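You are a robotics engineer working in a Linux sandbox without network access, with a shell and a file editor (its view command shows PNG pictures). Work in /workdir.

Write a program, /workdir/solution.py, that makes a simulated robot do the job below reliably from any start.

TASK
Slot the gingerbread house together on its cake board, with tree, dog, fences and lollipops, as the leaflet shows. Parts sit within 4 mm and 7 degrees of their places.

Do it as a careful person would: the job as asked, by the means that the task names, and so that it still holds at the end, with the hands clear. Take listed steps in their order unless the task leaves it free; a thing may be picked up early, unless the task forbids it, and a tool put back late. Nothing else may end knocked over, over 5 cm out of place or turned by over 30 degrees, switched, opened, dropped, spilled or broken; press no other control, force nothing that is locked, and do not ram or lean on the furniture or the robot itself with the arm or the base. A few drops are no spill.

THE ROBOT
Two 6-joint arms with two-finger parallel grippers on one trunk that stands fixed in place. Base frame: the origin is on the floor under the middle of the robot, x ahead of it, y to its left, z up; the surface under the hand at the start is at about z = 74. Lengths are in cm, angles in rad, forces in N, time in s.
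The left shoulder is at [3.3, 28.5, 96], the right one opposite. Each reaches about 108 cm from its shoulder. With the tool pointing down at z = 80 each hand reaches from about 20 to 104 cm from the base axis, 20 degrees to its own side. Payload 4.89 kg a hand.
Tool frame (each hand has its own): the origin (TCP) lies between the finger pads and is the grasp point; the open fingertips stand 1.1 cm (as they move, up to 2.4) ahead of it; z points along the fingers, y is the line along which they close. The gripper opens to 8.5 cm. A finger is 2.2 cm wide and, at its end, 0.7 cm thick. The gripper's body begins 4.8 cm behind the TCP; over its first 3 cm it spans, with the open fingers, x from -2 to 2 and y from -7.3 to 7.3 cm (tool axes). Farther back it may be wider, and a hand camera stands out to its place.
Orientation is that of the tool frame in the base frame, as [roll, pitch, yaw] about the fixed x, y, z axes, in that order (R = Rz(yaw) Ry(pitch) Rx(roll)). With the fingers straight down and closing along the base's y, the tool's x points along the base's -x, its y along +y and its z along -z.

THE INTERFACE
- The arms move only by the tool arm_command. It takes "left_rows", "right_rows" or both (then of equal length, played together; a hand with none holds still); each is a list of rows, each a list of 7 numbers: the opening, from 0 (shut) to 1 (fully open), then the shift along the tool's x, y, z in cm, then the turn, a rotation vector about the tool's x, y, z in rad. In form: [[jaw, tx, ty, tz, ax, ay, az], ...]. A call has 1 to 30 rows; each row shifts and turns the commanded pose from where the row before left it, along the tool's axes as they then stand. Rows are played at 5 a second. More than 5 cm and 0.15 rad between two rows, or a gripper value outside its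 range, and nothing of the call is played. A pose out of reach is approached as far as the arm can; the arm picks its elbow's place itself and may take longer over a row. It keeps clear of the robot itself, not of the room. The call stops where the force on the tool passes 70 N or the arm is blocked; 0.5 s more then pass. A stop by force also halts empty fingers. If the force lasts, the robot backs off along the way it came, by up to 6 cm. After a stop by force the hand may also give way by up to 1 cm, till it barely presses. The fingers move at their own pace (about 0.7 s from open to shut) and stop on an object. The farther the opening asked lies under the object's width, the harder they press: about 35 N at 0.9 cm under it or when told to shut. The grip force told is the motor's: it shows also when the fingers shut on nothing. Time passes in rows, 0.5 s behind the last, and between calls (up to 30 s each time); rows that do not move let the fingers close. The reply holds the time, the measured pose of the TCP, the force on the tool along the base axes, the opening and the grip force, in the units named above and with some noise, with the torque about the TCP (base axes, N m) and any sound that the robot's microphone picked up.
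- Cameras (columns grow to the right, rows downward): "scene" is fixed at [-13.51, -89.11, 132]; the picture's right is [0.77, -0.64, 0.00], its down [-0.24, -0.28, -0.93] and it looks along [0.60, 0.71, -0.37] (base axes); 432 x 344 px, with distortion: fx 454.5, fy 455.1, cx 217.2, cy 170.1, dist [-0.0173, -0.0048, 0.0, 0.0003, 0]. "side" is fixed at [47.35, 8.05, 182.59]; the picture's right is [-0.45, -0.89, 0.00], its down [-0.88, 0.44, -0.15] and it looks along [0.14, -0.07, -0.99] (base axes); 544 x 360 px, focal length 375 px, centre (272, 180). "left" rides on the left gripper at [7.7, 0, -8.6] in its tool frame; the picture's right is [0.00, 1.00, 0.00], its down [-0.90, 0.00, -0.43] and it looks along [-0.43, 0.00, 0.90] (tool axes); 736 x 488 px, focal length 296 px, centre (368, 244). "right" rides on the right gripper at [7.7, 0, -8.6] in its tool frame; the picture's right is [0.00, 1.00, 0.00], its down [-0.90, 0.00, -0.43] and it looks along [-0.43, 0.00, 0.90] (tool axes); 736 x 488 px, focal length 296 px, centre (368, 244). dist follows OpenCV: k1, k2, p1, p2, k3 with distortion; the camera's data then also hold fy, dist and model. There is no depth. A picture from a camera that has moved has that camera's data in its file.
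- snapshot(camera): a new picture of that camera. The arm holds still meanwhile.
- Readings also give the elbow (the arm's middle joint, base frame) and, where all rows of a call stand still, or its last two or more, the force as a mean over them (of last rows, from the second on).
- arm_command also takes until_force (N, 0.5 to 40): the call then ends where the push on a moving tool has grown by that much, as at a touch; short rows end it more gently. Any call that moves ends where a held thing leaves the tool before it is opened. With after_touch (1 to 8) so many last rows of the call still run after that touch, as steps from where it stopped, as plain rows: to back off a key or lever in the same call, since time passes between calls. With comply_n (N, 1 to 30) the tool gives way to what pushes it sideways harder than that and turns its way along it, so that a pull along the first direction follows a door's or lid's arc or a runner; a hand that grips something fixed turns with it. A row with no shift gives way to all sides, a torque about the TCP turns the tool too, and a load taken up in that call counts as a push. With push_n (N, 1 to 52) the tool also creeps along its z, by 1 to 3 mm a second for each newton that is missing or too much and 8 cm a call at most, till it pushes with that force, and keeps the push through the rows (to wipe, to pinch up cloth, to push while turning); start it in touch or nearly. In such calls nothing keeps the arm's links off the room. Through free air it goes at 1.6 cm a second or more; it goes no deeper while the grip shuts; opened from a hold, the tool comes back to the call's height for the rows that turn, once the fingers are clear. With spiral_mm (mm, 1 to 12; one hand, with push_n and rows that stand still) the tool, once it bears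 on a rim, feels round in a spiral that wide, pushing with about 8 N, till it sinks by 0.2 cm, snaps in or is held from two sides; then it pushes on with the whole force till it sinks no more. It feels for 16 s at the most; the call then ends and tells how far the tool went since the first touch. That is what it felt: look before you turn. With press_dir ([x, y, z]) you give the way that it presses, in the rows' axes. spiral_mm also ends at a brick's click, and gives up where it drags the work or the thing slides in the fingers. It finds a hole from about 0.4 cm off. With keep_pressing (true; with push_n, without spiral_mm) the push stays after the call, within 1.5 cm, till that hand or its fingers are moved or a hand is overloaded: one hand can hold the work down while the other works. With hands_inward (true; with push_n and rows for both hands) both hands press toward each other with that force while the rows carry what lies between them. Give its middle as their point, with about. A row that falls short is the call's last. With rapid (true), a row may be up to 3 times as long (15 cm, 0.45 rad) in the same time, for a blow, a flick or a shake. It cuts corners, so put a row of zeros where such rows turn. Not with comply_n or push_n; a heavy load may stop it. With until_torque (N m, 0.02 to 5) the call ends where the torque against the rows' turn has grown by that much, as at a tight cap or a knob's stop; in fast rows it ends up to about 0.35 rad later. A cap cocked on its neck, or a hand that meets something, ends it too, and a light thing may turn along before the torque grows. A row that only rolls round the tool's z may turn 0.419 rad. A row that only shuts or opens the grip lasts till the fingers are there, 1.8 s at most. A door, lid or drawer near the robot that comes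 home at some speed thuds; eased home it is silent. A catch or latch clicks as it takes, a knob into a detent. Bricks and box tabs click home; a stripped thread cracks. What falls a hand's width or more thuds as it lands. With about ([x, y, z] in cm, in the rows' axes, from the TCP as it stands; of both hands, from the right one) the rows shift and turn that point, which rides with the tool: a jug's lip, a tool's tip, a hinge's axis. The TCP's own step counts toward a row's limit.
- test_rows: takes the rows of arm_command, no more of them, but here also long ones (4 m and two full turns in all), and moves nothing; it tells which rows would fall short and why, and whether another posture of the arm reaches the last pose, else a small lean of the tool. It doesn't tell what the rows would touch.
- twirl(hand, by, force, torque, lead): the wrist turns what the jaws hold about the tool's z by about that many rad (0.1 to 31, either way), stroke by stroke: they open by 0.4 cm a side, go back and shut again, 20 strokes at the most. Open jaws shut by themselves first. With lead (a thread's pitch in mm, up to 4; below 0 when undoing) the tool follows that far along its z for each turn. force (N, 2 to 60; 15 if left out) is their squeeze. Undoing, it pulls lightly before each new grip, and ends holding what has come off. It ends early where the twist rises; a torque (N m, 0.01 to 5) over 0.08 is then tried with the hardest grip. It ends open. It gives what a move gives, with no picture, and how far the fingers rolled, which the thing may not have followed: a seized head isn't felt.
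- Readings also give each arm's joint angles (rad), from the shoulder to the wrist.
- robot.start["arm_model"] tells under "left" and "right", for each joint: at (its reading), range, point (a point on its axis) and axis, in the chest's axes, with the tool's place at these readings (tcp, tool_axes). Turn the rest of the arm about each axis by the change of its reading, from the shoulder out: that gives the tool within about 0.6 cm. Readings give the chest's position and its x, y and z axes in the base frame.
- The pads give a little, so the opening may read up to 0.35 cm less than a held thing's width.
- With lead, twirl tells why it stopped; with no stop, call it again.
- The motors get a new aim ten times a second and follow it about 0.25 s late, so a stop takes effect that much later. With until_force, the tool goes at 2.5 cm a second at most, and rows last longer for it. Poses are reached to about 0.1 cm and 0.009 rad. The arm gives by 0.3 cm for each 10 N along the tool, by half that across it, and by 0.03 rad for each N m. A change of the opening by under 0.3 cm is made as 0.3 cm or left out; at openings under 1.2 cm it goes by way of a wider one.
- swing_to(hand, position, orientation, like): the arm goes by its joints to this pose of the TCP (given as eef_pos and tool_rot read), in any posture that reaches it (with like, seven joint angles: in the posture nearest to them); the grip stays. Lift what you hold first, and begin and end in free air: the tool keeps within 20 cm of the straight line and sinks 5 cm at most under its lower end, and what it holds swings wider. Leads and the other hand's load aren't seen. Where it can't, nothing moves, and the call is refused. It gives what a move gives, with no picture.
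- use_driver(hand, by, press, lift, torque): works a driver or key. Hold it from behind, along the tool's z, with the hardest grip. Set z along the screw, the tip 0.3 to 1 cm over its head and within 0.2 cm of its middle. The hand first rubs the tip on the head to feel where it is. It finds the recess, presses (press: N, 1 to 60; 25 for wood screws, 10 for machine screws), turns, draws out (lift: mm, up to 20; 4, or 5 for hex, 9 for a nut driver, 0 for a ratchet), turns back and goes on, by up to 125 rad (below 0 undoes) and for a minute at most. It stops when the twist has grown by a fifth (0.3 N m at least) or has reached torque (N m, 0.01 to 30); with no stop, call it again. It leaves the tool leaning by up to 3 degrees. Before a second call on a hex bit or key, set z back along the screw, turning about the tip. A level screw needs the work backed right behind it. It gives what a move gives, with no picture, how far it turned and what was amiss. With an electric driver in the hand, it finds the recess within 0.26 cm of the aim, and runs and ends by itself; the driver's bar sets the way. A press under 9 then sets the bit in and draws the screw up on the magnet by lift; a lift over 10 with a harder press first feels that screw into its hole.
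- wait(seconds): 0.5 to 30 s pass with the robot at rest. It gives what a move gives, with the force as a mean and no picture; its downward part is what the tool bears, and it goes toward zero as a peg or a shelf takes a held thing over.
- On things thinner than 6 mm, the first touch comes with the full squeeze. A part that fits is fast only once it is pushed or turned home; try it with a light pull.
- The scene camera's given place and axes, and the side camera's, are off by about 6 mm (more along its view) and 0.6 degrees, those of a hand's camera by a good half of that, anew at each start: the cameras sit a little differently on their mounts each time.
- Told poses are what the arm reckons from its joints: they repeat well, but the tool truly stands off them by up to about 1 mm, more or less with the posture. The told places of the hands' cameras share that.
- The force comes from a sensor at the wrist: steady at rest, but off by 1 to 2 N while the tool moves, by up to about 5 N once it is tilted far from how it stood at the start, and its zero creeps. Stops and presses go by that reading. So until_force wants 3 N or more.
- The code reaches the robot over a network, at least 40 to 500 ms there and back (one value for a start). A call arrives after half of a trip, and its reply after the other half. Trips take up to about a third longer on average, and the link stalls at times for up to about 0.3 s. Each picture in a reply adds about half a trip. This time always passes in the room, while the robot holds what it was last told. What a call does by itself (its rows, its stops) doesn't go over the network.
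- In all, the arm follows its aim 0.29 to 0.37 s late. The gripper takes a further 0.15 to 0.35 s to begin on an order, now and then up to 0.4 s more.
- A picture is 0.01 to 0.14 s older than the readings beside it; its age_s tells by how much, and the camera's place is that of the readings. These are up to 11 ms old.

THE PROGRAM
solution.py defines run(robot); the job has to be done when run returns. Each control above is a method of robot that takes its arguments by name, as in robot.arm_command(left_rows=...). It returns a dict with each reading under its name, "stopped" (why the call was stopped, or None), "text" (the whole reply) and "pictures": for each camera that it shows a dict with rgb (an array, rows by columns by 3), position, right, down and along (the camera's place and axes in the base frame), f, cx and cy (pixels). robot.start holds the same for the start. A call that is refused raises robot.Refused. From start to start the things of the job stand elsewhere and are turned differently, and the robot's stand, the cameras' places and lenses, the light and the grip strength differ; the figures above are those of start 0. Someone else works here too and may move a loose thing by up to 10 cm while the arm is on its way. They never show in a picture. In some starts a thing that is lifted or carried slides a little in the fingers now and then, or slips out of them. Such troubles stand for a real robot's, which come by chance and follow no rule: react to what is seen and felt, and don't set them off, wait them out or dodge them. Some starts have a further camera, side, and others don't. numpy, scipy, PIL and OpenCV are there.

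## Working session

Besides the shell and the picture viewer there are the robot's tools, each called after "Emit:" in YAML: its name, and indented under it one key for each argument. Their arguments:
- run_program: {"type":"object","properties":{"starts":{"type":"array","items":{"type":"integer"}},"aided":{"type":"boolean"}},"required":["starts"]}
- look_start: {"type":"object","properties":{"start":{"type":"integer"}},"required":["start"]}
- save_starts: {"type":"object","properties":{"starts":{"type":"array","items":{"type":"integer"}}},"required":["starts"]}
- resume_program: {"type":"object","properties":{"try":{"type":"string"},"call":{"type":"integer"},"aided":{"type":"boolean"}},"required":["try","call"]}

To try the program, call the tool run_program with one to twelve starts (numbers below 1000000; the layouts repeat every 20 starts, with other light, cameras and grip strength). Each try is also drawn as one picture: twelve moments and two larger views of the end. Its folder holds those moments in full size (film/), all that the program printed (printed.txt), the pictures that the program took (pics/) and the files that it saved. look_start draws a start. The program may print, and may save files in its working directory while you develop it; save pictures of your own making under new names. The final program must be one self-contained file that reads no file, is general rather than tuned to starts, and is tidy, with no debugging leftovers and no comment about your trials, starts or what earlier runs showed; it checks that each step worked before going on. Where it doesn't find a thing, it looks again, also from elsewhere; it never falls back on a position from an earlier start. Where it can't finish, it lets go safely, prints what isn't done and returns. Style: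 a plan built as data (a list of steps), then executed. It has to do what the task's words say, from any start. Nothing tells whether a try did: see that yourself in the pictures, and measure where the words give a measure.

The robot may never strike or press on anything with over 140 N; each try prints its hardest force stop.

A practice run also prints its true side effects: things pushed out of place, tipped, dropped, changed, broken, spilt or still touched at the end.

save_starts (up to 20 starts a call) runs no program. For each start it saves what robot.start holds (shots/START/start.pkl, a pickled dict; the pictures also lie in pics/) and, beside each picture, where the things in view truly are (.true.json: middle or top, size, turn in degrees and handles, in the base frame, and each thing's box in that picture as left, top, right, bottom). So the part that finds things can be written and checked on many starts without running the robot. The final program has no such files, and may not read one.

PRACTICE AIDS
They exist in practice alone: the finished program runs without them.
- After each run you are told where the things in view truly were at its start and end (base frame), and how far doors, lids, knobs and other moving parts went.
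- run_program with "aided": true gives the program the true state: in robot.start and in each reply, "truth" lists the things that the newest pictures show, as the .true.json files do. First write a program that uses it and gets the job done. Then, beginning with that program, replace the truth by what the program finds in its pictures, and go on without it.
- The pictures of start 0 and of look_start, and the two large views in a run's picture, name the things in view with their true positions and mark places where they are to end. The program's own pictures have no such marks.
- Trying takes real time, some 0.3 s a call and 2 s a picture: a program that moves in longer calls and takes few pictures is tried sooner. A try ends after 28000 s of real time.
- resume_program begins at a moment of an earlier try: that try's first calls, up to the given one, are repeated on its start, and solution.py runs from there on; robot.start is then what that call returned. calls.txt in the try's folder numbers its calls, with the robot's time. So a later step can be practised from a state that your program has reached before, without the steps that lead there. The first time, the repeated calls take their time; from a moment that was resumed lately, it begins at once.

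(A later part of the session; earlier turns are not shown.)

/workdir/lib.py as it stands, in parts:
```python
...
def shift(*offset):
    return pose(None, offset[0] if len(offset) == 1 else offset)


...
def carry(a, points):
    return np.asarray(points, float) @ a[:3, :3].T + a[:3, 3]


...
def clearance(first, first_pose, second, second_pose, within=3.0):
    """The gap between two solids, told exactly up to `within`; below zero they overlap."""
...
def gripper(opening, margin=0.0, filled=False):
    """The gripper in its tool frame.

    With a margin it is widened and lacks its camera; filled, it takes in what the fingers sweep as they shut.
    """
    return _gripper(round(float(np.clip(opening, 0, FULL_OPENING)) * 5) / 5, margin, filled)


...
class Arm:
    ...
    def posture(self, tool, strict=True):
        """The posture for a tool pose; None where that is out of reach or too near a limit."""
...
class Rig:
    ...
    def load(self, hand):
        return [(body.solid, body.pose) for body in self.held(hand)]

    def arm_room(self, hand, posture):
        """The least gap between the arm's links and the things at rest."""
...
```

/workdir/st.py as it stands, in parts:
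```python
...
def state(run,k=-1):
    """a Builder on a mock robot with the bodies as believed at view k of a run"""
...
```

```bash
cd /workdir && cat src/f_scene.py src/b_models.py
```

```text
# --------------------------------------------------------- finding things

OVERVIEWS = [((98, 16), 56, 48), ((88, 26), 44, 70), ((68, 24), 44, 82), ((52, 26), 42, 88)]
SECOND_OVERVIEWS = [((92, 38), 48, 58), ((80, 4), 46, 62), ((66, 42), 40, 75), ((56, 8), 40, 80)]
SURROUNDINGS = Solid([Prism([circle(0, 0, 12)], 0, 0.1, "table"), Prism([circle(0, 0, 22, 4)], 0, 0.1)], 4)
ARM_PLAY = doubt((0.07, 0.07, 0.07, 0.001, 0.001, 0.001))
GOOD_SHARE = 0.55


class Scene:
    """Finds the things on the table and keeps their poses up to date."""

    def __init__(self, rig):
        self.rig = rig
        self.board, self.leaflet = Body(BOARD, None, "cake board"), Body(LEAFLET, None, "leaflet")
        self.racks, self.parts = new_kit()
        self.table = None
        self.random = np.random.default_rng(0)

    def knows(self, body):
        return body in self.rig.bodies

    def note(self, body):
        self.rig.bodies += [] if self.knows(body) else [body]

    def forget(self, body):
        self.rig.bodies = [known for known in self.rig.bodies if known is not body]

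    def inland(self, point):
        """How far a point is from the table's edge, seen from above."""
        return cv2.pointPolygonTest(self.table, (float(point[0]), float(point[1])), True)

    def riders(self, body):
        """The parts that stand in a rack or on the board."""
        return [part for part in self.parts if (part.packed and part.rack is body) or (body is self.board and part.step)]

    def put(self, body, place, before=None):
        """Gives a body a new pose; its riders go along."""
        before = body.pose if before is None else before
        for part in self.riders(body):
            part.pose = place @ (part.slot if part.pose is None else inverse(before) @ part.pose)
        body.pose = place

    # taking pictures

    def overview(self, stations, scatter=0.0):
        """Pictures of the whole table from high up, the hands mirroring each other to within so many cm."""
        rig, views = self.rig, []
        for ((x, y), distance, dip), (hand, side) in itertools.product(stations, zip(HANDS, (1, -1))):
            with contextlib.suppress(Trouble):
                if not rig.held(hand):
                    target = np.array([x, side * y, TABLE]) + self.random.uniform(-scatter, scatter, 3) * (1, 1, 0)
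                    rig.travel(hand, rig.viewpoint(hand, target, distance, 0, dip * DEG), FULL_OPENING)
                    views.append(rig.view(hand))
        return views

    def look_at(self, body, hands=HANDS, earlier=(), also=None):
        """A picture of a body from where much of it shows and the earlier ones weren't taken; None if there is none."""
        rig, place = self.rig, self.rig.where(body)
        prism = body.solid.shown[0]
        middle = carry(place, body.solid.middle)
        target = middle if also is None else (middle + also) / 2
        options, angles = [], np.arange(0, 360, 24) + self.random.uniform(0, 24)
        for hand, farther, angle, dip, roll in itertools.product([hand for hand in hands if not rig.held(hand)],
                                                                 (0, 6, 14), angles, (30, 50, 70), (0, np.pi)):
            distance = 17 + 0.45 * body.solid.radius + farther
            tool = rig.viewpoint(hand, target, distance, angle * DEG, dip * DEG, roll)
            along = unit(target - carry(tool, rig.nominal[hand][:3, 3]))
            novelty = np.prod([min(1, 0.05 + np.linalg.norm(unit(target - view.camera[:3, 3]) - along)) for view in earlier])
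            worth = novelty * np.sqrt(prism.seen_area(along @ place[:3, :3])) / distance / (1 + rig.arms[hand].strain(tool))
            if worth > 0 and tool[2, 3] > rig.floor + 3:
                options.append((worth, hand, tool))
        points, ranked = carry(place, body.solid.skin[::len(body.solid.skin) // 40 + 1]), []
        for worth, hand, tool in sorted(options, key=lambda option: -option[0]):
            if len(ranked) >= 5 and worth < sorted(option[0] for option in ranked)[-2]:
                break
            if rig.is_clear(hand, rig.arms[hand].posture(tool), gripper(FULL_OPENING, filled=True)):
                view = rig.view_from(hand, tool, FULL_OPENING)
                run, _ = view.cast(points - view.camera[:3, 3], [b for b in rig.bodies if b is not body] + view.grippers())
                ranked.append((worth * np.mean((run > 0.97) & view.framed(view.project(points))) ** 2, hand, tool))
        for _, hand, tool in sorted(ranked, key=lambda option: -option[0])[:5]:
            path = rig.route(hand, tool, FULL_OPENING)
            if path and rig.follow(hand, path, tool, FULL_OPENING):
                return rig.view(hand)
        return None

    def looks_at(self, body, count, hands=HANDS, also=None):
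        views = []
        for _ in range(count):
            views += filter(None, [self.look_at(body, hands, views, also)])
        return views

    # fitting

    def adjust(self, views, body, size, reaches=(6, 3, 2)):
        """Fits a body at rest that may be off by about this many cm, and returns the match."""
        before, angle = body.pose, min(size / body.solid.radius * 1.5, 0.3)
        sizes = (size, size, 0.05, 0.002, 0.002, angle)
        if isinstance(body, Part):
            sizes = (size, size, 0.01, angle, angle, angle) if body.packed else (size, size, size, angle, angle, angle)
        match = fit(views, {body: body.level_doubt(*sizes)}, self.rig.bodies, reaches, {view: ARM_PLAY for view in views})
        self.put(body, body.pose, before)
        return match[body]

    def trial(self, views, body, size):
        """The match and the pose that `adjust` would come to; the noted pose stays."""
        before = body.pose
        match, place = self.adjust(views, body, size), body.pose
        self.put(body, before)
        return match, place

    def lay_flat(self, views, part, match):
        """Takes a part to lie flat on what is under it if the views bear that out as well as its fitted pose."""
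        if part.kind is STICK_KIND:
            along = part.pose[:3, 1]
            part.pose = axes(along, Z - along[2] * along, part.pose[:3, 3])
        fitted = part.pose
        ups = [up for up in part.kind.lying if up @ fitted[2, :3] > (0.985 if part.kind is STICK_KIND else 0.75)]
        for up, floor in itertools.product(ups, TABLE + np.array([0, RACK_TOP, BOARD_TOP])):
            tipped = fitted[:3, :3] @ up
            flat = about(part.middle, unit(np.cross(tipped, Z)) * np.arccos(min(tipped[2], 1))) @ fitted
            drop = floor - carry(flat, part.solid.outline)[:, 2].min()
            if abs(drop) < 0.5:
                part.pose = shift(drop * Z) @ flat
                weights = {part: part.level_doubt(0.3, 0.3, 0.02, 0.002, 0.002, 0.1)}
                found = fit(views, weights, self.rig.bodies, (4, 2), {view: ARM_PLAY for view in views})[part]
                if found.share > match.share - 0.07:
                    return found
                part.pose = fitted
        return match

    def choose(self, views, body, guesses, size):
        """Fits the body from each guess and keeps the best; tells whether that is good enough."""
        results, before = [], body.pose
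        for guess in guesses:
            self.put(body, guess)
            for view in views:
                view.error = np.eye(4)
            match = self.adjust(views, body, size, (10, 6, 3, 2) if size > 0.5 else (6, 3, 2))
            if isinstance(body, Part):
                match = self.lay_flat(views, body, match)
            matches = [match] + [self.trial(views, part, 0.4)[0] for part in self.riders(body)]
            results.append((sum(m.found * m.share for m in matches) * (match.share > GOOD_SHARE), body.pose))
        worth, best = max(results, key=lambda result: result[0], default=(0, None))
        if worth > 12:
            self.put(body, best)
            self.note(body)
        elif before is not None:
            self.put(body, before)
        elif isinstance(body, Part):
            body.pose = None
        return worth > 12

    def candidates(self, views, solid, level):
        clues = [Clues(view, self.rig.bodies, {prism.tone for prism in solid.shown}) for view in views]
        return search(clues, solid, self.table, level) if views else []

    def find_part(self, views, part):
        """Looks for a part in its slot of the rack, then anywhere."""
        self.forget(part)
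        packed, part.packed = part.packed, True
        if self.knows(part.rack):
            slots = [part.rack.pose @ part.slot @ flip for flip in (np.eye(4), HALF_TURN)[:3 - len(part.kind.alike)]]
            if self.choose(views, part, slots, 0.4):
                return True
        part.packed = False
        found = self.choose(views, part, self.candidates(views, part.solid, False), 0.6)
        part.packed = packed and not found
        return found

    def find_holder(self, views, body):
        """Searches the views for a rack or the board, with what stands in it."""
        riders = self.riders(body)
        for thing in [body] + riders:
            self.forget(thing)
        places = [part.slot if body is not self.board else part.step.seat for part in riders]
        loads = [prism.moved(place[:3, 3]) for part, place in zip(riders, places) if place[0, 0] > 0.99
                 for prism in part.solid.shown]
        guesses = self.candidates(views, Solid(body.solid.prisms + loads, 2), True)[:3]
        self.rig.bodies += riders
        for guess in guesses:
            if self.choose(views, body, [guess, guess @ HALF_TURN], 1.0):
                return True
        for part in riders:
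            self.forget(part)
        return False

    def tell_gables_apart(self, views):
        """The door gable has a red sweet under its peak where the window gable has none."""
        def redness(gable):
            spots = np.array([(x, side * THICK / 2, 9.6 + z) for side in (1, -1) for x in (-0.2, 0.2) for z in (-0.2, 0.2)])
            seen = []
            for view in views:
                points = carry(gable.pose, spots)
                run, _ = view.cast(points - view.camera[:3, 3], self.rig.bodies + view.grippers())
                pixels = view.project(points)
                seen += list(likeness(sample(view.shade, pixels[None]), "red")[0, (run > 0.99) & view.framed(pixels)])
            return np.mean(seen) if seen else np.nan

        door, window = ([part for part in self.parts if part.name == name][0] for name in ("door gable", "window gable"))
        if self.knows(door) and self.knows(window) and redness(window) > redness(door) + 0.2:
            door.name, window.name = window.name, door.name

    # the first survey

    def survey(self):
        """Finds the table, the board and the leaflet, measures how the cameras sit, then finds the rest."""
        rig = self.rig
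        views = [rig.view(hand, rig.robot.start["pictures"][hand]) for hand in HANDS]
        for hand in HANDS:
            rig.line(hand, shift(max(106 - rig.aim[hand][2, 3], 0) * Z) @ rig.aim[hand])
        with rig.keeping_high():
            for stations in (OVERVIEWS, SECOND_OVERVIEWS):
                views += self.overview(stations)
                if self.find_board(views):
                    break
            else:
                raise Trouble("the cake board wasn't found")
            self.find_leaflet(views)
            self.calibrate(views)
        for rack in self.racks:
            self.find_holder(views, rack)
        for part in self.parts:
            self.find_part(views, part)
        self.tell_gables_apart(views)

    def find_board(self, views):
        """Fits the board together with the cameras' places, which are only roughly known so far."""
        mounts, results = self.rig.mounts, []
        for hand in HANDS:
            mounts[hand].balance([view.rgb for view in views if view.hand == hand])
        self.table = table_outline(views)
        for guess in self.candidates(views, BOARD, True)[:2] if self.table is not None else ():
            for flip in (np.eye(4), HALF_TURN):
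                self.board.pose = guess @ flip
                match = self.fit_cameras(views, (16, 12, 8, 4, 2))
                results.append((match.share, self.board.pose, [mounts[hand].pose for hand in HANDS]))
                for hand in HANDS:
                    mounts[hand].pose = self.rig.nominal[hand]
        best = max(results, key=lambda result: result[0], default=[0])
        if best[0] > GOOD_SHARE:
            _, self.board.pose, (mounts["left"].pose, mounts["right"].pose) = best
            self.note(self.board)
        return self.knows(self.board)

    def find_leaflet(self, views):
        """Fits the sheet's edges; its stand, which is white as well, may have drawn the guesses back."""
        sheet, results = Body(SHEET, None), []
        for guess, forward in itertools.product(self.candidates(views, SHEET, True)[:3], (0, -3, -6, 3)):
            sheet.pose = guess @ shift(forward * X)
            weights = {sheet: sheet.level_doubt(3, 3, 0.05, 0.002, 0.002, 0.1)}
            results.append((fit(views, weights, [self.board], (24, 16, 8, 4, 2))[sheet].found, sheet.pose))
        if results:
            self.leaflet.pose = max(results, key=lambda result: result[0])[1]
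            self.note(self.leaflet)

    def fit_cameras(self, views, reaches, loose_views=None):
        mounts = {mount: doubt((0.4, 0.4, 0.4, 0.008, 0.008, 0.008)) for mount in self.rig.mounts.values()}
        weights = {self.board: doubt((1, 1, 0.03, 0.001, 0.001, 0.05))}
        return fit(views, weights, [], reaches, loose_views, mounts)[self.board]

    def calibrate(self, views):
        """Adds views of the board from all round and fits the cameras' places to them."""
        for hand in HANDS:
            self.rig.park(other(hand))
            views += self.looks_at(self.board, 5, [hand])
        self.fit_cameras(views, (8, 4, 2))
        for mount in self.rig.mounts.values():
            mount.margin = 0.15
        self.fit_cameras(views, (3, 2), {view: doubt((0.04, 0.04, 0.04, 0.0005, 0.0005, 0.0005)) for view in views})

    # keeping track

    def hunt(self, body):
        """Searches for a thing that isn't where it was: round that place first, then over the whole table."""
        rig, views = self.rig, []
        near = None if body.pose is None else Body(SURROUNDINGS, shift(*body.middle[:2], TABLE + 3))
        with rig.keeping_high():
            for stations in (None, OVERVIEWS, SECOND_OVERVIEWS)[near is None:]:
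                views += self.overview(stations, 4) if stations else self.looks_at(near, 4)
                for holder in [self.board] + self.racks:
                    if holder is body or not self.knows(holder) or self.has_moved(views, holder):
                        self.find_holder(views, holder)
                if self.find_part(views, body) if isinstance(body, Part) else self.knows(body):
                    return
        raise Trouble(f"the {body.name} wasn't found")

    def has_moved(self, views, body, by=0.4):
        """Whether the views show that a body at rest isn't where it was; its noted pose stays."""
        match, place = self.trial(views, body, 0.3)
        moved = np.linalg.norm(carry(place, body.solid.middle) - body.middle) > by
        return match.expected >= 20 and (moved or match.share < 0.4)

    def locate(self, part):
        """Measures the pose of a part at rest from close by."""
        for _ in range(3):
            if self.knows(part):
                views = self.looks_at(part, 2)
                if part.packed and self.knows(part.rack) and not self.has_moved(views, part.rack):
                    self.adjust(views, part.rack, 0.2)
                guesses = [part.pose @ twist for twist in part.kind.twists]
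                if self.choose(views, part, guesses, 0.5):
                    return
            self.hunt(part)
        raise Trouble(f"the {part.name} can't be made out")

    def sighted(self, view, part):
        """Where a part is to the hand that is about to grip it, by that hand's own view."""
        before, place = part.pose, self.rig.where(part)
        sizes = (0.1, 0.1, 0.1, 0.01, 0.01, 0.01) if part.hand else (0.12, 0.12, 0.02, 0.005, 0.005, 0.015)
        level = inverse(place) @ shift(carry(place, part.solid.middle))
        if fit([view], {part: doubt(sizes, level)}, self.rig.bodies, (8, 4, 2))[part].share > 0.5:
            place = self.rig.where(part)
        part.pose = before
        return place

    def shows(self, view, part):
        """Whether the part's colour shows in the view where the part is taken to be."""
        prism = part.solid.shown[0]
        points = carry(view.where(part), prism.filling)
        pixels = view.project(points)
        run, _ = view.cast(points - view.camera[:3, 3], view.grippers())
        seen = likeness(sample(view.shade, pixels[None]), prism.tone)[0, (run > 0.97) & view.framed(pixels)]
        return len(seen) == 0 or seen.mean() > 0.2

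    def gauge(self, views, part):
        """Measures how a part sits in the fingers."""
        before, results = part.pose, []
        for slip in SLIPS:
            part.pose = slip @ before
            match = fit(views, {part: part.grip.play()}, self.rig.bodies, (12, 8, 4, 2))[part]
            results.append((match.found * match.share * (1 if results else 1.3), match.share, part.pose))
            if max(results, key=lambda result: result[0])[1] > (0.65 if len(results) == 1 else 0.75):
                break
        _, share, part.pose = max(results, key=lambda result: result[0])
        if share < 0.4:
            part.pose = before
            raise Unseen(f"the {part.name} can't be made out in the fingers")
        part.grip = replace(part.grip, tool=inverse(part.pose))

    def line_up(self, views, part, holder):
        """Measures a held part and the board or rack under it together, so that they are right to each other."""
        before = holder.pose
        free = {part: part.grip.play() * (36 if part.kind.slight else 1), holder: doubt((0.2, 0.2, 0.1, 0.001, 0.001, 0.02))}
        fit(views, free, self.rig.bodies, (6, 3, 2), {view: ARM_PLAY / 4 for view in views if view.hand != part.hand})
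        self.put(holder, holder.pose, before)
        part.grip = replace(part.grip, tool=inverse(part.pose))


SLIPS = [shift(x, 0, z) @ about(1.3 * Z, angle * DEG * Y) for angle in (0, 12, -12, 26, -26)
         for x, z in ((0, 0), (0, 0.9), (0, -0.9), (0.9, 0), (-0.9, 0))]


class Unseen(Trouble):
    """A held part doesn't show as it should."""


class Moved(Trouble):
    """A thing isn't where it was."""

    def __init__(self, body):
        super().__init__(f"the {body.name} isn't where it was")
        self.body = body


# ------------------------------------------------- the kit and the gripper

TABLE = 74.0
THICK = 0.7
SLOT_DEPTH = 1.4
BOARD_TOP = 2.6
RACK_TOP = 2.0
RACK_DEPTH = 1.5
PITCH = 35 * DEG


def plate(*rings, tone="biscuit"):
    """A biscuit standing on the middle of its lower edge, its faces toward +y and -y."""
    return Solid([Prism(rings, -THICK / 2, THICK / 2, tone, UPRIGHT)], 0.3)


GABLE = plate(mirrored([(7.0, 0), (7.2, 0.3), (7.2, 8.16), (6.2, 8.86), (6.0, 8.4), (6.0, 5.0), (5.2, 5.0),
                        (5.2, 9.1), (5.05, 9.66), (4.1, 10.33), (4.58, 11.05), (4.56, 11.45), (4.02, 11.83),
                        (3.65, 11.72), (3.12, 11.02), (0, 13.2)]))
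WALL = plate(mirrored([(0, 0), (3.4, 0), (3.6, 0.5), (3.6, 3.5), (4.4, 3.5), (4.4, 0.5), (4.6, 0), (5.7, 0),
                       (5.7, 7.0)]))
FORKED_HALF = plate(mirrored([(3.0, 0), (3.2, 0.3), (3.2, 2.2), (2.1, 4.0), (2.65, 4.0), (1.45, 6.4), (1.95, 6.4),
                              (1.0, 8.4), (0.6, 8.4), (0.4, 7.9), (0.4, 5.2)]), tone="fir")
POINTED_HALF = plate(mirrored([(0, 3.8), (0.4, 3.8), (0.4, 0.5), (0.6, 0), (3.2, 0), (3.2, 0.7), (2.1, 2.5),
                               (2.65, 2.5), (1.45, 4.9), (1.95, 4.9), (0.75, 7.0), (1.2, 7.0), (0, 9.4)]), tone="fir")
DOG = plate([(-2.6, 0), (2.6, 0), (2.8, 0.3), (2.8, 1.6), (2.0, 1.6), (2.1, 3.8), (3.0, 5.1), (2.6, 5.3), (1.7, 4.4),
             (-0.8, 4.4), (-0.95, 5.6), (-1.3, 6.7), (-1.9, 6.0), (-3.4, 5.3), (-3.3, 4.6), (-2.2, 4.4), (-2.0, 1.6),
             (-2.8, 1.6), (-2.8, 0.3)], box(-1.1, 1.1, 1.6, 2.8))
FENCE = plate(mirrored([(2.6, 0), (2.8, 0.3), (2.8, 3.6), (1.93, 4.5), (0.96, 3.6), (0, 4.5)]))
ROOF = Solid([Prism([clipped(8.6, 12.8, 0.15), centred(0, 4, 1.3, 1.0), centred(0, -4, 1.3, 1.0)],
                    0, THICK, "biscuit"),
              Prism([circle(0, 0, 1.0)], THICK, 1.9), Prism([circle(0, 0, 0.7)], 1.9, 2.6)], 0.4)
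STICK = Solid([Prism([circle(0, 0, 0.7)], -5.5, 5.5, "mint", UPRIGHT)])
LOLLIPOP_HEAD = 5.9


def lollipop(tone):
    """A lollipop standing on its tip, its faces toward +y and -y."""
    return Solid([Prism([circle(0, LOLLIPOP_HEAD, 1.48, 32)], -0.4, 0.4, tone, UPRIGHT),
                  Prism([circle(0, 0, 0.3)], 0.0, 4.45, "stem"),
                  Prism([circle(0, LOLLIPOP_HEAD, 1.0, 8)], -0.5, 0.5, None, UPRIGHT)], 0.25)


HOUSE_X, FRONT_Y, BACK_Y = 6.0, -1.2, 6.8
BOARD_SLOTS = [(HOUSE_X, FRONT_Y, 14.5), (HOUSE_X, BACK_Y, 14.5), (-10.5, 5.2, 6.5), (-7.5, -2.2, 5.7),
               (-11.8, -8.2, 5.7), (-5.0, -8.2, 5.7)]
BOARD_HOLES = [(1.6, -7.8), (10.4, -7.8)]
BOARD_SWEETS = [(HOUSE_X, -4.4), (HOUSE_X, -6.8), (HOUSE_X, -9.2)]
BOARD = Solid([Prism([clipped(32, 21, 0.3)] + [centred(x, y, length, 0.75) for x, y, length in BOARD_SLOTS]
                     + [circle(x, y, 0.35, 12) for x, y in BOARD_HOLES], -SLOT_DEPTH, 0, "white", creases=True),
               Prism([clipped(32.6, 21.6, 0.3)], -BOARD_TOP, -SLOT_DEPTH)]
              + [Prism([circle(x, y, 0.9, 8)], 0, 0.2) for x, y in BOARD_SWEETS], 0.5)


def rack(rows, holes=()):
    rings = [centred(0, 0, 17, 20)] + [centred(0, y, 15.1, 0.82) for y in rows] + [circle(*h, 0.35, 12) for h in holes]
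    return Solid([Prism(rings, -RACK_DEPTH, 0, "wood", creases=True),
                  Prism([centred(0, 0, 17, 20)], -RACK_TOP, -RACK_DEPTH)], 0.6)


HOUSE_ROWS, GARDEN_ROWS = (-7.5, -2.5, 2.5, 7.5), (-8.0, -4.0, 0.0, 4.0)
HOUSE_RACK = rack(HOUSE_ROWS)
GARDEN_RACK = rack(GARDEN_ROWS, [(-4, 8), (4, 8)])

LEAFLET = Solid([Prism([[(0, 0), (19.3, 0), (16.0, 26.5), (14.5, 26.5)]], -21, 21, None, UPRIGHT)], 0.7)
SHEET = Solid([Prism([box(0, 30.2, -21, 21)], -0.1, 0, "paper", turn(-61.3 * DEG * Y)[:3, :3])], 1.0)

FULL_OPENING = 8.5


def fingertip(opening):
    """How far the fingertips stand ahead of the TCP."""
    return np.sqrt(33.05 - (opening / 2 - 0.55) ** 2) - 3.33


def link(a, b, radius):
    a, b = np.array(a), np.array(b)
    along = unit(b - a) * radius
    across = np.array([-along[1], along[0]])
    return [a - along / 2 + across, a - along, a - along / 2 - across,
            b + along / 2 - across, b + along, b + along / 2 + across]


@functools.lru_cache(None)
def _gripper(opening, margin, filled):
    y, tip = opening / 2, fingertip(opening)
    pivot, outer = np.array([y + 0.77, tip - 4.45]), np.array([y + 2.57, tip - 5.1])
    swing = np.arctan2(3.7, 4.4) - np.arctan2(pivot[0] - 1.32, pivot[1] + 7.76)
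    knee = np.array([3.06, -8.36]) + 3.17 * np.array([np.cos(swing - 0.12), np.sin(swing - 0.12)])
    finger = [(box(y, y + 0.7 + margin, tip - 3.8, tip + margin), 1.1),
              ([(y + 0.6, tip - 0.6), (y + 1.1 + margin, tip - 0.6), (y + 1.5 + margin, tip - 1.3),
                (y + 1.6 + margin, tip - 3.6), (y + 3.0 + margin, tip - 4.7), (y + 0.6, tip - 5.0)], 0.75),
              (link(pivot, (1.32, -7.76), 0.65 + margin), 1.95),
              (link(outer, knee, 0.6 + margin), 1.35),
              (link(knee, (3.06, -8.36), 0.65 + margin), 0.9)]
    prisms = [Prism([np.array(ring) * (side, 1)], -half - margin, half + margin, None, SIDEWAYS)
              for ring, half in finger for side in (1, -1)]
    prisms += [Prism([centred(0, 0, 6.0 + 2 * margin, 7.5)], -9.5, -6.5 + margin),
               Prism([circle(0, 0, 3.9, 12)], -20, -9.5)]
    if not margin:
        prisms += [Prism([box(6.3, 10.6, -2.2, 2.2)], -12.6, -7.9), Prism([box(3, 7, -1, 1)], -13.5, -10.5)]
    if filled:
        prisms += [Prism([centred(0, 0, 2.2, opening + 1)], -6.5, fingertip(0))]
    return Solid(prisms, 0.8)


def gripper(opening, margin=0.0, filled=False):
    """The gripper in its tool frame.

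    With a margin it is widened and lacks its camera; filled, it takes in what the fingers sweep as they shut.
    """
    return _gripper(round(float(np.clip(opening, 0, FULL_OPENING)) * 5) / 5, margin, filled)
```

```bash
cd /workdir && cat devrun.py st.py t29.py && ls runs/030_start18 && grep -n "" runs/030_start18/calls.txt | sed -n 735,752p | cut -c1-300
```

```text
import pickle as _pk, time as _tm, re as _re, traceback as _tb
np.set_printoptions(precision=2,suppress=True,linewidth=200)
_LOG=[]; _S=dict(calls=0,depth=0,rig=None,builder=None); _F=open('trace.txt','w')
def _t(*a): print(f"[{_S['calls']}]"+' '*_S['depth'],*a,file=_F,flush=True)
def _d(a,b):
    s=to_step(inverse(a)@b); return f"{s[:3].round(2)}{np.degrees(s[3:]).round(1)}".replace('  ',' ')
def _desc(s): return f"{s.hand[0]}{'' if s.place is None else '/%d'%np.degrees(np.arccos(-s.tool[2,2].clip(-1,1)))}:w{s.grip.pinch.width}:{s.cost:.1f}+{s.crowding or 0:.1f}"
class _Robot:
    def __init__(s,r): s.r=r; s.start=r.start; s.Refused=r.Refused
    def snapshot(s,**k): _S['calls']+=1; return s.r.snapshot(**k)
    def arm_command(s,**k):
        _S['calls']+=1; r=s.r.arm_command(**k); h='left' if 'left_rows' in k else 'right'
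        o={a:b for a,b in k.items() if 'rows' not in a and a!='press_dir'}
        extra=[l for l in r['text'].split('\n') if l.strip() and not _re.match(r'(time|left_|right_|chest|truth)',l)]
        if r['stopped'] or any('ound' in l or 'heard' in l for l in extra):
            _t('cmd',h,o,'pos',np.array(r[h+'_eef_pos']),'F',np.array(r[h+'_contact_force']),'w',r[h+'_grip_width'],'|',(r['stopped'] or '')[:60],'|',' '.join(extra)[:260] if 'push_n' in o or not r['stopped'] or 'ound' in r['text'] else '')
        _S['last']=r; return r
_oldview=Rig.view
def _view(self,hand,picture=None):
    v=_oldview(self,hand,picture); sc=_S['builder'].scene
    _LOG.append(dict(hand=hand,call=_S['calls'] if picture is None else 0,f=v.focal,tools=v.tools,openings=v.openings,mount=v.mount.pose.copy(),nominal=self.nominal[hand],gains=v.mount.gains,time=self.reading['time'],
        bodies=[(k,b.name,b.pose.copy(),b.hand,b in self.bodies) for k,b in enumerate([sc.board,sc.leaflet]+sc.racks+sc.parts) if b.pose is not None],truth=self.reading.get('truth')))
    v.number=len(_LOG)-1
    return v
Rig.view=_view
_oldfit=fit
def fit(views,free,*a,**k):
    first={b:b.pose for b in free}; m=_oldfit(views,free,*a,**k)
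    _t('fit',[v.number for v in views] if len(views)<7 else len(views),*[f"{b.name} {m[b].found}/{m[b].expected}={m[b].share:.2f} {_d(first[b],b.pose)}" for b in free])
    return m
def _wrap(cls,name,before=None,after=None):
    old=getattr(cls,name)
    def new(s,*a,**k):
        _t(name,*(before(s,*a,**k) if before else ())); _S['depth']+=1
        try: r=old(s,*a,**k)
        except Trouble as e: _t('TROUBLE',e); raise
        finally: _S['depth']-=1
        if after: _t(' ->',*after(s,r,*a,**k))
        return r
    setattr(cls,name,new)
def _truth(rig,body):
    key={'wall':'gingerbread wall','dog':'gingerbread dog','fence':'gingerbread fence'}.get(body.name,body.name)
    T=[t for t in rig.reading.get('truth') or [] if t['name']==key]
    if not T or body.pose is None: return ()
    m=carry(rig.where(body),body.solid.middle); t=min(T,key=lambda t:np.linalg.norm(m-t['centre']))
    return 'vs truth',(m-t['centre']).round(2),'tilt',t['tilt']
_n=lambda s,*a,**k:[x.name for x in a if isinstance(x,Body)]+[x for x in a if isinstance(x,str)]
_wrap(Builder,'carry_out',lambda s,st:(st.part,'t=%.0f cpu=%.0f'%(s.rig.reading['time'],_tm.process_time())))
_oldchain=Planner.course
def _chain(s,part,step):
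    t=_tm.process_time(); r=_oldchain(s,part,step)
    import sys
    if sys._getframe(1).f_code.co_name in('pick_up','deliver'): _t('chain','' if r[0] is step else 'STOPOVER',*map(_desc,r[1] or ()),'cpu %.1f'%(_tm.process_time()-t))
    return r
Planner.course=_chain
_oldplay=Rig.play
def _play(s,hand,poses,*a,**k):
    r=_oldplay(s,hand,poses,*a,**k)
    if not r and poses and not s.reading['stopped']: _t('SHORT',hand,_d(poses[-1],s.tool(hand)),s.force(hand),len(poses),a,k,s.reading['text'][-400:].replace('\n',' '))
    return r
Rig.play=_play
_oldpinch=Builder.pinch
def _pinch(s,hand,*a):
    c=_S['calls']; T=s.rig.tool(hand); f=s.rig.force(hand); e=_d(s.rig.aim[hand],T); seq=[]; so=s.rig.set_opening
    def spy(h,o):
        r=so(h,o)
        if o<a[0].width: seq.append(f"{o:.2f}>{s.rig.opening(h)}/{s.rig.grip_force(h)}"+'!'*(not r))
        return r
    s.rig.set_opening=spy
    try: r=_oldpinch(s,hand,*a)
    finally: del s.rig.set_opening
    _t('seq',*seq); _t('pinch',r,'tries',(_S['calls']-c+1)//2,'err before',e,'moved',_d(T,s.rig.tool(hand)),'dF',(s.rig.force(hand)-f).round(1)); return r
Builder.pinch=_pinch
_wrap(Scene,'line_up',None,lambda s,r,v,p,h:_truth(s.rig,p)); _wrap(Builder,'put_down',_n)
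_wrap(Builder,'grasp',_n,lambda s,r,h,*a:('width',s.rig.opening(h),'grip',s.rig.grip_force(h),s.rig.force(h)))
_wrap(Builder,'lay_down',_n,lambda s,r,*a:(r,)); _wrap(Builder,'set_in',_n,lambda s,r,*a:(r,))
_wrap(Builder,'hand_over',_n); _wrap(Builder,'draw_clear',_n)
_oldlower=Builder.lower
def _lower(s,part,step,goal):
    rig=s.rig; seat=goal@part.pose; notes=[]; play=rig.play; hand=part.hand; f0=rig.force(hand)
    def spy(h,poses,*a,**k):
        r=play(h,poses,*a,**k)
        if k.get('rest'):
            st=to_step(inverse(seat)@rig.where(part)); f=(rig.force(h)-f0)@seat[:3,:3]
            notes.append(f"    {st[0]:5.2f} {st[1]:5.2f} {st[2]:5.2f} rot {np.degrees(st[3:]).round(2)} F {f.round(1)} g {rig.grip_force(h)}")
        return r
    rig.play=spy; _t('lower',part.name)
    try: return _oldlower(s,part,step,goal)
    finally: del rig.play; print('\n'.join(notes),file=_F,flush=True)
Builder.lower=_lower
_wrap(Builder,'is_seated',_n,lambda s,r,v,p:(r,*_truth(s.rig,p)))
_wrap(Builder,'inspect'); _wrap(Builder,'recover')
_wrap(Scene,'locate',_n,lambda s,r,p:(p.middle,*_truth(s.rig,p)))
_wrap(Scene,'hunt',_n); _wrap(Scene,'find_holder',_n,lambda s,r,v,b:(r,)); _wrap(Scene,'find_part',_n,lambda s,r,v,p:(r,*_truth(s.rig,p)))
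_wrap(Rig,'full_grip',None,lambda s,r,h:(r,)); _wrap(Scene,'sighted',None,lambda s,r,v,p:(_d(s.rig.where(p),r),))
_wrap(Scene,'has_moved',_n,lambda s,r,*a:(r,))
_wrap(Scene,'gauge',_n,lambda s,r,v,p,**k:_truth(s.rig,p))
_wrap(Scene,'survey',None,lambda s,r:('leaflet',None if s.leaflet.pose is None else (s.leaflet.middle,np.degrees(to_step(s.leaflet.pose)[5])),*_truth(s.rig,s.leaflet),[_d(s.rig.nominal[h],s.rig.mounts[h].pose) for h in HANDS]))
_init=Builder.__init__
def _newinit(s,robot,plan): _S['builder']=s; _init(s,robot,plan)
Builder.__init__=_newinit
_run=run
def run(robot):
    try: _run(_Robot(robot))
    except Exception: _t(_tb.format_exc()); raise
    finally: _t('end cpu',_tm.process_time()); _pk.dump(_LOG,open('log.pkl','wb'))
from dv import *
from mock0 import Mock
import lib
def state(run,k=-1):
    """a Builder on a mock robot with the bodies as believed at view k of a run"""
    d=glob.glob(f'/workdir/runs/{run}')[0]; L=pickle.load(open(d+'/log.pkl','rb')); l=L[k]
    robot=Mock(int(d.split('start')[1])); b=Builder(robot,PLAN); sc=b.scene
    allb=[sc.board,sc.leaflet]+sc.racks+sc.parts
    sc.table=cv2.convexHull(np.float32([(40,-62),(40,62),(125,62),(125,-62)]))
    for i,n,p,hd,known in l['bodies']:
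        x=allb[i]; x.pose=p; x.name=n; x.hand=hd
        if known: b.rig.bodies.append(x)
    for p in sc.parts:
        if p.pose is None: continue
        if p.hand: p.grip=Grip(inverse(p.pose),p.kind.grips[0].pinch,0,True); p.packed=False; continue
        if p.rack and not is_near(p.pose,p.rack.pose@p.slot,1,4): p.packed=False
        for st in PLAN:
            if st.part==p.name and np.linalg.norm((sc.board.pose@st.seat-p.pose)[:3,3])<.7: p.step=st
    return b
def desc(s): return f"{s.hand[0]}{'' if s.place is None else '/%d'%np.degrees(np.arccos(-s.tool[2,2].clip(-1,1)))}:{s.cost:.1f}+{s.crowding or 0:.1f}"
from st import *
b=state('024_start0',170); p=b.scene.parts[12]; print(p.name,p.pose[2,:3])
t=time.time()
for k,(h,T,w) in zip(range(4),b.planner.drags(p)): print(h,T[:3,3].round(2),T[:3,2].round(2),T[:3,0].round(2),w.round(2),time.time()-t)
print(carry(p.pose,[0,0,5.9]))
h,T,w=next(b.planner.drags(p)); p.pose=shift(w)@p.pose
t=time.time(); g,c=b.planner.course(p,PLAN[-1]); print(c and [desc(s) for s in c],time.time()-t)
calls.txt
film
film.png
log.pkl
pics
printed.txt
solution.py
trace.txt
735:735 1857.2 s arm_command
736:736 1857.2 s snapshot
737:737 1861.8 s arm_command
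738:738 1861.9 s snapshot
739:739 1868.9 s arm_command
740:740 1868.9 s snapshot
741:741 1877.5 s arm_command
742:742 1879.4 s arm_command
743:743 1886.4 s arm_command
744:744 1888.5 s arm_command
745:745 1888.5 s snapshot
746:746 1891.0 s arm_command
747:747 1892.5 s arm_command
748:748 1894.7 s arm_command
749:749 1900.2 s arm_command
750:750 1900.2 s snapshot
751:751 1903.9 s arm_command
752:752 1904.0 s snapshot
```

```bash
cd /workdir && grep -n -i "yellow" runs/030_start18/trace.txt | head -60 | cut -c1-260; cat runs/030_start18/printed.txt | tail -20
```

```text
127:[54]  find_part yellow lollipop
128:[54]   fit 20 yellow lollipop 787/1033=0.76 [0.04 0.13 0.17][ 3.8 -0.9 20.8]
129:[54]   fit 20 yellow lollipop 846/1045=0.81 [-0.02 0.01 -0. ][0. 0.1 0. ]
130:[54]   fit 20 yellow lollipop 825/1039=0.79 [ 0.01 -0.12 0.07][ -1.4  1. -18.2]
131:[54]   fit 20 yellow lollipop 845/1045=0.81 [-0.03 -0.01 0.02][-0.  0.4 0. ]
132:[54]   fit 20 yellow lollipop 817/1039=0.79 [ 0.03 -0.17 -0.04][ -1.8 -0.1 -17.4]
133:[54]   fit 20 yellow lollipop 845/1045=0.81 [-0.03 -0.01 0.02][-0.  0.4 0. ]
134:[54]   fit 20 yellow lollipop 808/1040=0.78 [0.05 0.02 0.08][ 4. -0.  2.1]
135:[54]   fit 20 yellow lollipop 844/1045=0.81 [-0.03 -0.01 0.02][-0.  0.5 0. ]
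860:[736] carry_out yellow lollipop t=1857 cpu=205
861:[736]  locate yellow lollipop
862:[740]   fit [158, 159] yellow lollipop 140/157=0.89 [ 0.02 0.15 -0.03][ 0.5 1.1 -7.6]
863:[740]   fit [158, 159] yellow lollipop 138/160=0.86 [0.01 0.01 0.01][ 0. -0.2 -0. ]
864:[740]   fit [158, 159] yellow lollipop 143/161=0.89 [ 0.1  0.14 -0.02][ 1.9 0.3 -9.4]
865:[740]   fit [158, 159] yellow lollipop 138/160=0.86 [-0.01 0.01 0.01][ 0.  0.1 -0. ]
866:[740]   fit [158, 159] yellow lollipop 134/158=0.85 [-0.06 0.15 -0.03][0.2 1.3 3.9]
867:[740]   fit [158, 159] yellow lollipop 136/160=0.85 [0.02 0.01 0.01][ 0. -0.4 -0. ]
868:[740]   fit [158, 159] yellow lollipop 123/161=0.76 [ 0.13 -0.03 -0.01][ 0.6 -0.1 -1.7]
871:[745]  has_moved yellow lollipop
872:[745]   fit [160] yellow lollipop 73/82=0.89 [-0.09 0.15 -0.16][ 1. -0.2 -3.7]
875:[745]   fit [160] yellow lollipop 74/82=0.90 [-0.08 0.  -0.12][ 0. -0.3 -0. ]
877:[745]  grasp yellow lollipop right
879:[747]   TROUBLE the right hand met something on its way to the yellow lollipop
881:[747]  locate yellow lollipop
882:[752]   fit [161, 162] yellow lollipop 138/153=0.90 [-0.1 -0.02 -0.09][-0.1 -0.1 7.9]
883:[752]   fit [161, 162] yellow lollipop 144/161=0.89 [-0.  0.  -0.01][0. 0.1 0. ]
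884:[752]   fit [161, 162] yellow lollipop 139/155=0.90 [-0.06 0.09 -0.07][ 0.9 -0.4 -7. ]
885:[752]   fit [161, 162] yellow lollipop 145/161=0.90 [-0.01 0.  -0.02][-0.  0.2 0. ]
886:[752]   fit [161, 162] yellow lollipop 136/161=0.84 [-0.09 -0.03 -0.11][ 0.4 -0.1 4. ]
887:[752]   fit [161, 162] yellow lollipop 143/161=0.89 [-0.01 0.  0. ][0. 0.2 0. ]
888:[752]   fit [161, 162] yellow lollipop 109/155=0.70 [-0.06 0.1 -0.05][0.1 1.2 4.6]
891:[754]  has_moved yellow lollipop
892:[754]   fit [163] yellow lollipop 76/76=1.00 [-0.01 0.29 -0.03][ 3.9 0. -0.6]
895:[754]   fit [163] yellow lollipop 70/76=0.92 [-0.  0.  -0.05][ 0. -0.1 -0. ]
897:[754]  grasp yellow lollipop right
902:[763]  set_in yellow lollipop
903:[775]   gauge yellow lollipop
904:[775]    fit [165, 166, 167, 168] yellow lollipop 208/298=0.70 [0.15 0.12 0.07][-0.7 -1. -0.6]
910:[783]    fit [169, 170, 171] yellow lollipop 137/208=0.66 [-0.17 -0.06 -0.03][-0.1 1.7 0. ] cake board 311/346=0.90 [-0.02 0.03 0. ][ 0. -0. -0.]
912:[783]   lower yellow lollipop
923:[800]   gauge yellow lollipop
924:[800]    fit [172, 173] yellow lollipop 59/99=0.60 [-0.17 -0.2 -0.04][ 0.3 1.8 -0.1]
925:[800]    fit [172, 173] yellow lollipop 36/87=0.41 [-0.15 -0.91 -0.26][2.5 1.3 0.2]
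926:[800]    fit [172, 173] yellow lollipop 72/111=0.65 [-0.08 0.4 -0.13][-2.3 0.  0.6]
927:[800]    fit [172, 173] yellow lollipop 36/84=0.43 [-0.16 -0.27 0.07][-0.  1.5 0.1]
928:[800]    fit [172, 173] yellow lollipop 71/109=0.65 [-0.07 -0.25 -0.56][2. 0.1 0.5]
929:[800]    fit [172, 173] yellow lollipop 57/104=0.55 [-0.16 0.78 0.27][10.3 1.7 0.1]
930:[800]    fit [172, 173] yellow lollipop 27/85=0.32 [-0.14 -0.33 0.17][0.1 1. 0.3]
931:[800]    fit [172, 173] yellow lollipop 71/109=0.65 [-0.09 1.36 0.29][7.8 0. 0.7]
932:[800]    fit [172, 173] yellow lollipop 35/83=0.42 [-0.16 0.34 0.2 ][7.5 1.5 0.1]
933:[800]    fit [172, 173] yellow lollipop 68/109=0.62 [-0.06 0.28 -0.37][ 7.2 -0.  0.6]
934:[800]    fit [172, 173] yellow lollipop 69/112=0.62 [-0.09 -0.56 0.05][-5.7 0.2 0.4]
935:[800]    fit [172, 173] yellow lollipop 23/105=0.22 [-0.23 -0.32 -0.22][-1.3 2.2 0.1]
936:[800]    fit [172, 173] yellow lollipop 69/110=0.63 [-0.07 -0.55 -0.41][-11.6  0.  0.5]
937:[800]    fit [172, 173] yellow lollipop 33/82=0.40 [-0.18 -0.86 -0.14][-6.8 1.8 -0.1]
938:[800]    fit [172, 173] yellow lollipop 47/128=0.37 [-0.13 -0.14 -0.01][-2.3 1.1 0.1]
939:[800]    fit [172, 173] yellow lollipop 28/74=0.38 [-0.14 -0.11 -0.45][6. 1.5 0.2]
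940:[800]    fit [172, 173] yellow lollipop 19/89=0.21 [-0.18 -0.06 -0.12][-1.2 1.8 0.1]
941:[800]    fit [172, 173] yellow lollipop 41/88=0.47 [-0.12 1.61 0.4 ][12.6 0.9 0.3]
942:[800]    fit [172, 173] yellow lollipop 12/78=0.15 [-0.22 -0.12 -0.54][5.6 2.2 0.2]
yellow lollipop: the right hand met something on its way to the yellow lollipop
The gingerbread house is finished.
```

```bash
cd /workdir && sed -n 868,902p runs/030_start18/trace.txt | cut -c1-400; cat > t30.py <<'EOF'
from st import *
b=state('030_start18',160); L=pickle.load(open('runs/030_start18/log.pkl','rb'))
for k in (160,163):
    l=L[k]; print(l['call'],l['tools'],l['openings'])
    rig=b.rig; T=l['tools']['right']
    for adv in (0,1,2,3,3.5,4,4.5):
        tool=T@shift(0,0,adv); post=rig.arms['right'].posture(tool,False)
        out=[]
        for body in rig.bodies:
            c=clearance(gripper(l['openings']['right']),tool,body.solid,body.pose,3)
            if c<2: out.append((body.name,round(float(c),2)))
        print(adv,tool[:3,3].round(2),'arm',round(rig.arm_room('right',post),1),'floor',round(carry(tool,gripper(l['openings']['right']).skin)[:,2].min()-74,2),out,post.round(2))
EOF
python3 t30.py
```

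```text
[740]   fit [158, 159] yellow lollipop 123/161=0.76 [ 0.13 -0.03 -0.01][ 0.6 -0.1 -1.7]
[740]   -> [48.16 -9.19 74.49] vs truth [ 0.06  0.01 -0.01] tilt 90
[740]  chain  r/44:w3.0:1.5+1.9 r/45:w3.0:1.7+0.0 cpu 1.5
[745]  has_moved yellow lollipop
[745]   fit [160] yellow lollipop 73/82=0.89 [-0.09 0.15 -0.16][ 1. -0.2 -3.7]
[745]   -> False
[745]  sighted
[745]   fit [160] yellow lollipop 74/82=0.90 [-0.08 0.  -0.12][ 0. -0.3 -0. ]
[745]   -> [-0.08 0.  -0.12][ 0. -0.3 -0. ]
[745]  grasp yellow lollipop right
[746]   cmd right {'until_force': 4} pos [49.76 -5.51 77.39] F [-2.7  2.5  1.8] w 4.21 | stopped in row 10 (right hand): the force on the tool passed | 
[747]   TROUBLE the right hand met something on its way to the yellow lollipop
[747]  recover
[747]  locate yellow lollipop
[752]   fit [161, 162] yellow lollipop 138/153=0.90 [-0.1 -0.02 -0.09][-0.1 -0.1 7.9]
[752]   fit [161, 162] yellow lollipop 144/161=0.89 [-0.  0.  -0.01][0. 0.1 0. ]
[752]   fit [161, 162] yellow lollipop 139/155=0.90 [-0.06 0.09 -0.07][ 0.9 -0.4 -7. ]
[752]   fit [161, 162] yellow lollipop 145/161=0.90 [-0.01 0.  -0.02][-0.  0.2 0. ]
[752]   fit [161, 162] yellow lollipop 136/161=0.84 [-0.09 -0.03 -0.11][ 0.4 -0.1 4. ]
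[752]   fit [161, 162] yellow lollipop 143/161=0.89 [-0.01 0.  0. ][0. 0.2 0. ]
[752]   fit [161, 162] yellow lollipop 109/155=0.70 [-0.06 0.1 -0.05][0.1 1.2 4.6]
[752]   -> [48.03 -9.23 74.5 ] vs truth [-0.07 -0.03 -0.  ] tilt 90
[752]  chain  r/25:w3.0:0.5+1.9 r/65:w3.0:3.1+0.0 cpu 5.4
[754]  has_moved yellow lollipop
[754]   fit [163] yellow lollipop 76/76=1.00 [-0.01 0.29 -0.03][ 3.9 0. -0.6]
[754]   -> False
[754]  sighted
[754]   fit [163] yellow lollipop 70/76=0.92 [-0.  0.  -0.05][ 0. -0.1 -0. ]
[754]   -> [-0.  0.  -0.05][ 0. -0.1 -0. ]
[754]  grasp yellow lollipop right
[761]   seq 2.89>2.97/1.2 2.89>2.97/0.6 2.89>2.97/1.4
[761]   pinch True tries 3 err before [-0.01 -0.03 -0.03][-0.2 0.4 0.2] moved [0.02 0.02 0.02][ 0.4 -0.2 -0.3] dF [ 0.1 -0.2 -0.1]
[761]   -> width 2.97 grip 1.4 [-0.7  1.3 -1.4]
[763]  chain  r:w3.0:0.0+0.0 r/65:w3.0:3.1+0.0 cpu 0.2
[763]  set_in yellow lollipop
745 {'left': array([[ -1.   ,   0.004,  -0.003,  40.02 ],
       [  0.004,   1.   ,  -0.002,  57.95 ],
       [  0.003,  -0.002,  -1.   , 105.99 ],
       [  0.   ,   0.   ,   0.   ,   1.   ]]), 'right': array([[-0.299, -0.905, -0.302, 50.887],
       [-0.641,  0.425, -0.639, -3.426],
       [ 0.707,  0.002, -0.707, 79.78 ],
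       [ 0.   ,  0.   ,  0.   ,  1.   ]])} {'left': 8.48, 'right': 4.21}
0 [50.89 -3.43 79.78] arm 2.4 floor 3.44 [('fence', 1.72)] [ 0.62  0.87  1.23  2.29  1.92 -0.38]
1 [50.59 -4.06 79.07] arm 2.3 floor 2.73 [('fence', 1.75)] [ 0.62  0.87  1.26  2.29  1.92 -0.38]
2 [50.28 -4.7  78.37] arm 2.2 floor 2.02 [('fence', 1.24), ('fence', 1.87), ('yellow lollipop', 1.81)] [ 0.61  0.86  1.29  2.29  1.93 -0.38]
3 [49.98 -5.34 77.66] arm 2.2 floor 1.31 [('fence', 0.85), ('fence', 1.95), ('yellow lollipop', 1.06)] [ 0.61  0.86  1.32  2.28  1.93 -0.39]
3.5 [49.83 -5.66 77.3 ] arm 2.3 floor 0.96 [('fence', 0.76), ('fence', 1.76), ('yellow lollipop', 0.82)] [ 0.61  0.86  1.34  2.28  1.93 -0.39]
4 [49.68 -5.98 76.95] arm 2.4 floor 0.61 [('fence', 0.77), ('fence', 1.42), ('yellow lollipop', 0.64)] [ 0.6   0.86  1.35  2.28  1.93 -0.39]
4.5 [49.53 -6.3  76.6 ] arm 2.3 floor 0.25 [('fence', 0.79), ('fence', 1.19), ('yellow lollipop', 0.62)] [ 0.6   0.85  1.36  2.28  1.93 -0.39]
754 {'left': array([[ -1.   ,   0.004,  -0.003,  40.02 ],
       [  0.004,   1.   ,  -0.002,  57.95 ],
       [  0.003,  -0.002,  -1.   , 105.99 ],
       [  0.   ,   0.   ,   0.   ,   1.   ]]), 'right': array([[-0.388, -0.902, -0.188, 49.887],
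       [-0.816,  0.431, -0.386, -5.256],
       [ 0.429,  0.004, -0.903, 80.756],
       [ 0.   ,  0.   ,  0.   ,  1.   ]])} {'left': 8.48, 'right': 4.21}
0 [49.89 -5.26 80.76] arm 13.3 floor 4.28 [] [ 0.56  0.63  1.59  1.95  1.8  -0.52]
1 [49.7  -5.64 79.85] arm 12.5 floor 3.38 [] [ 0.56  0.64  1.61  1.95  1.8  -0.53]
2 [49.51 -6.03 78.95] arm 11.6 floor 2.48 [('yellow lollipop', 1.82)] [ 0.55  0.64  1.63  1.95  1.8  -0.53]
3 [49.32 -6.41 78.05] arm 10.7 floor 1.57 [('yellow lollipop', 1.03)] [ 0.55  0.65  1.65  1.95  1.8  -0.53]
3.5 [49.23 -6.61 77.59] arm 10.3 floor 1.12 [('yellow lollipop', 0.64)] [ 0.55  0.66  1.66  1.95  1.8  -0.53]
4 [49.14 -6.8  77.14] arm 9.9 floor 0.67 [('yellow lollipop', 0.48)] [ 0.54  0.66  1.67  1.95  1.81 -0.54]
4.5 [49.04 -6.99 76.69] arm 9.4 floor 0.22 [('yellow lollipop', 0.47)] [ 0.54  0.66  1.68  1.95  1.81 -0.54]
```

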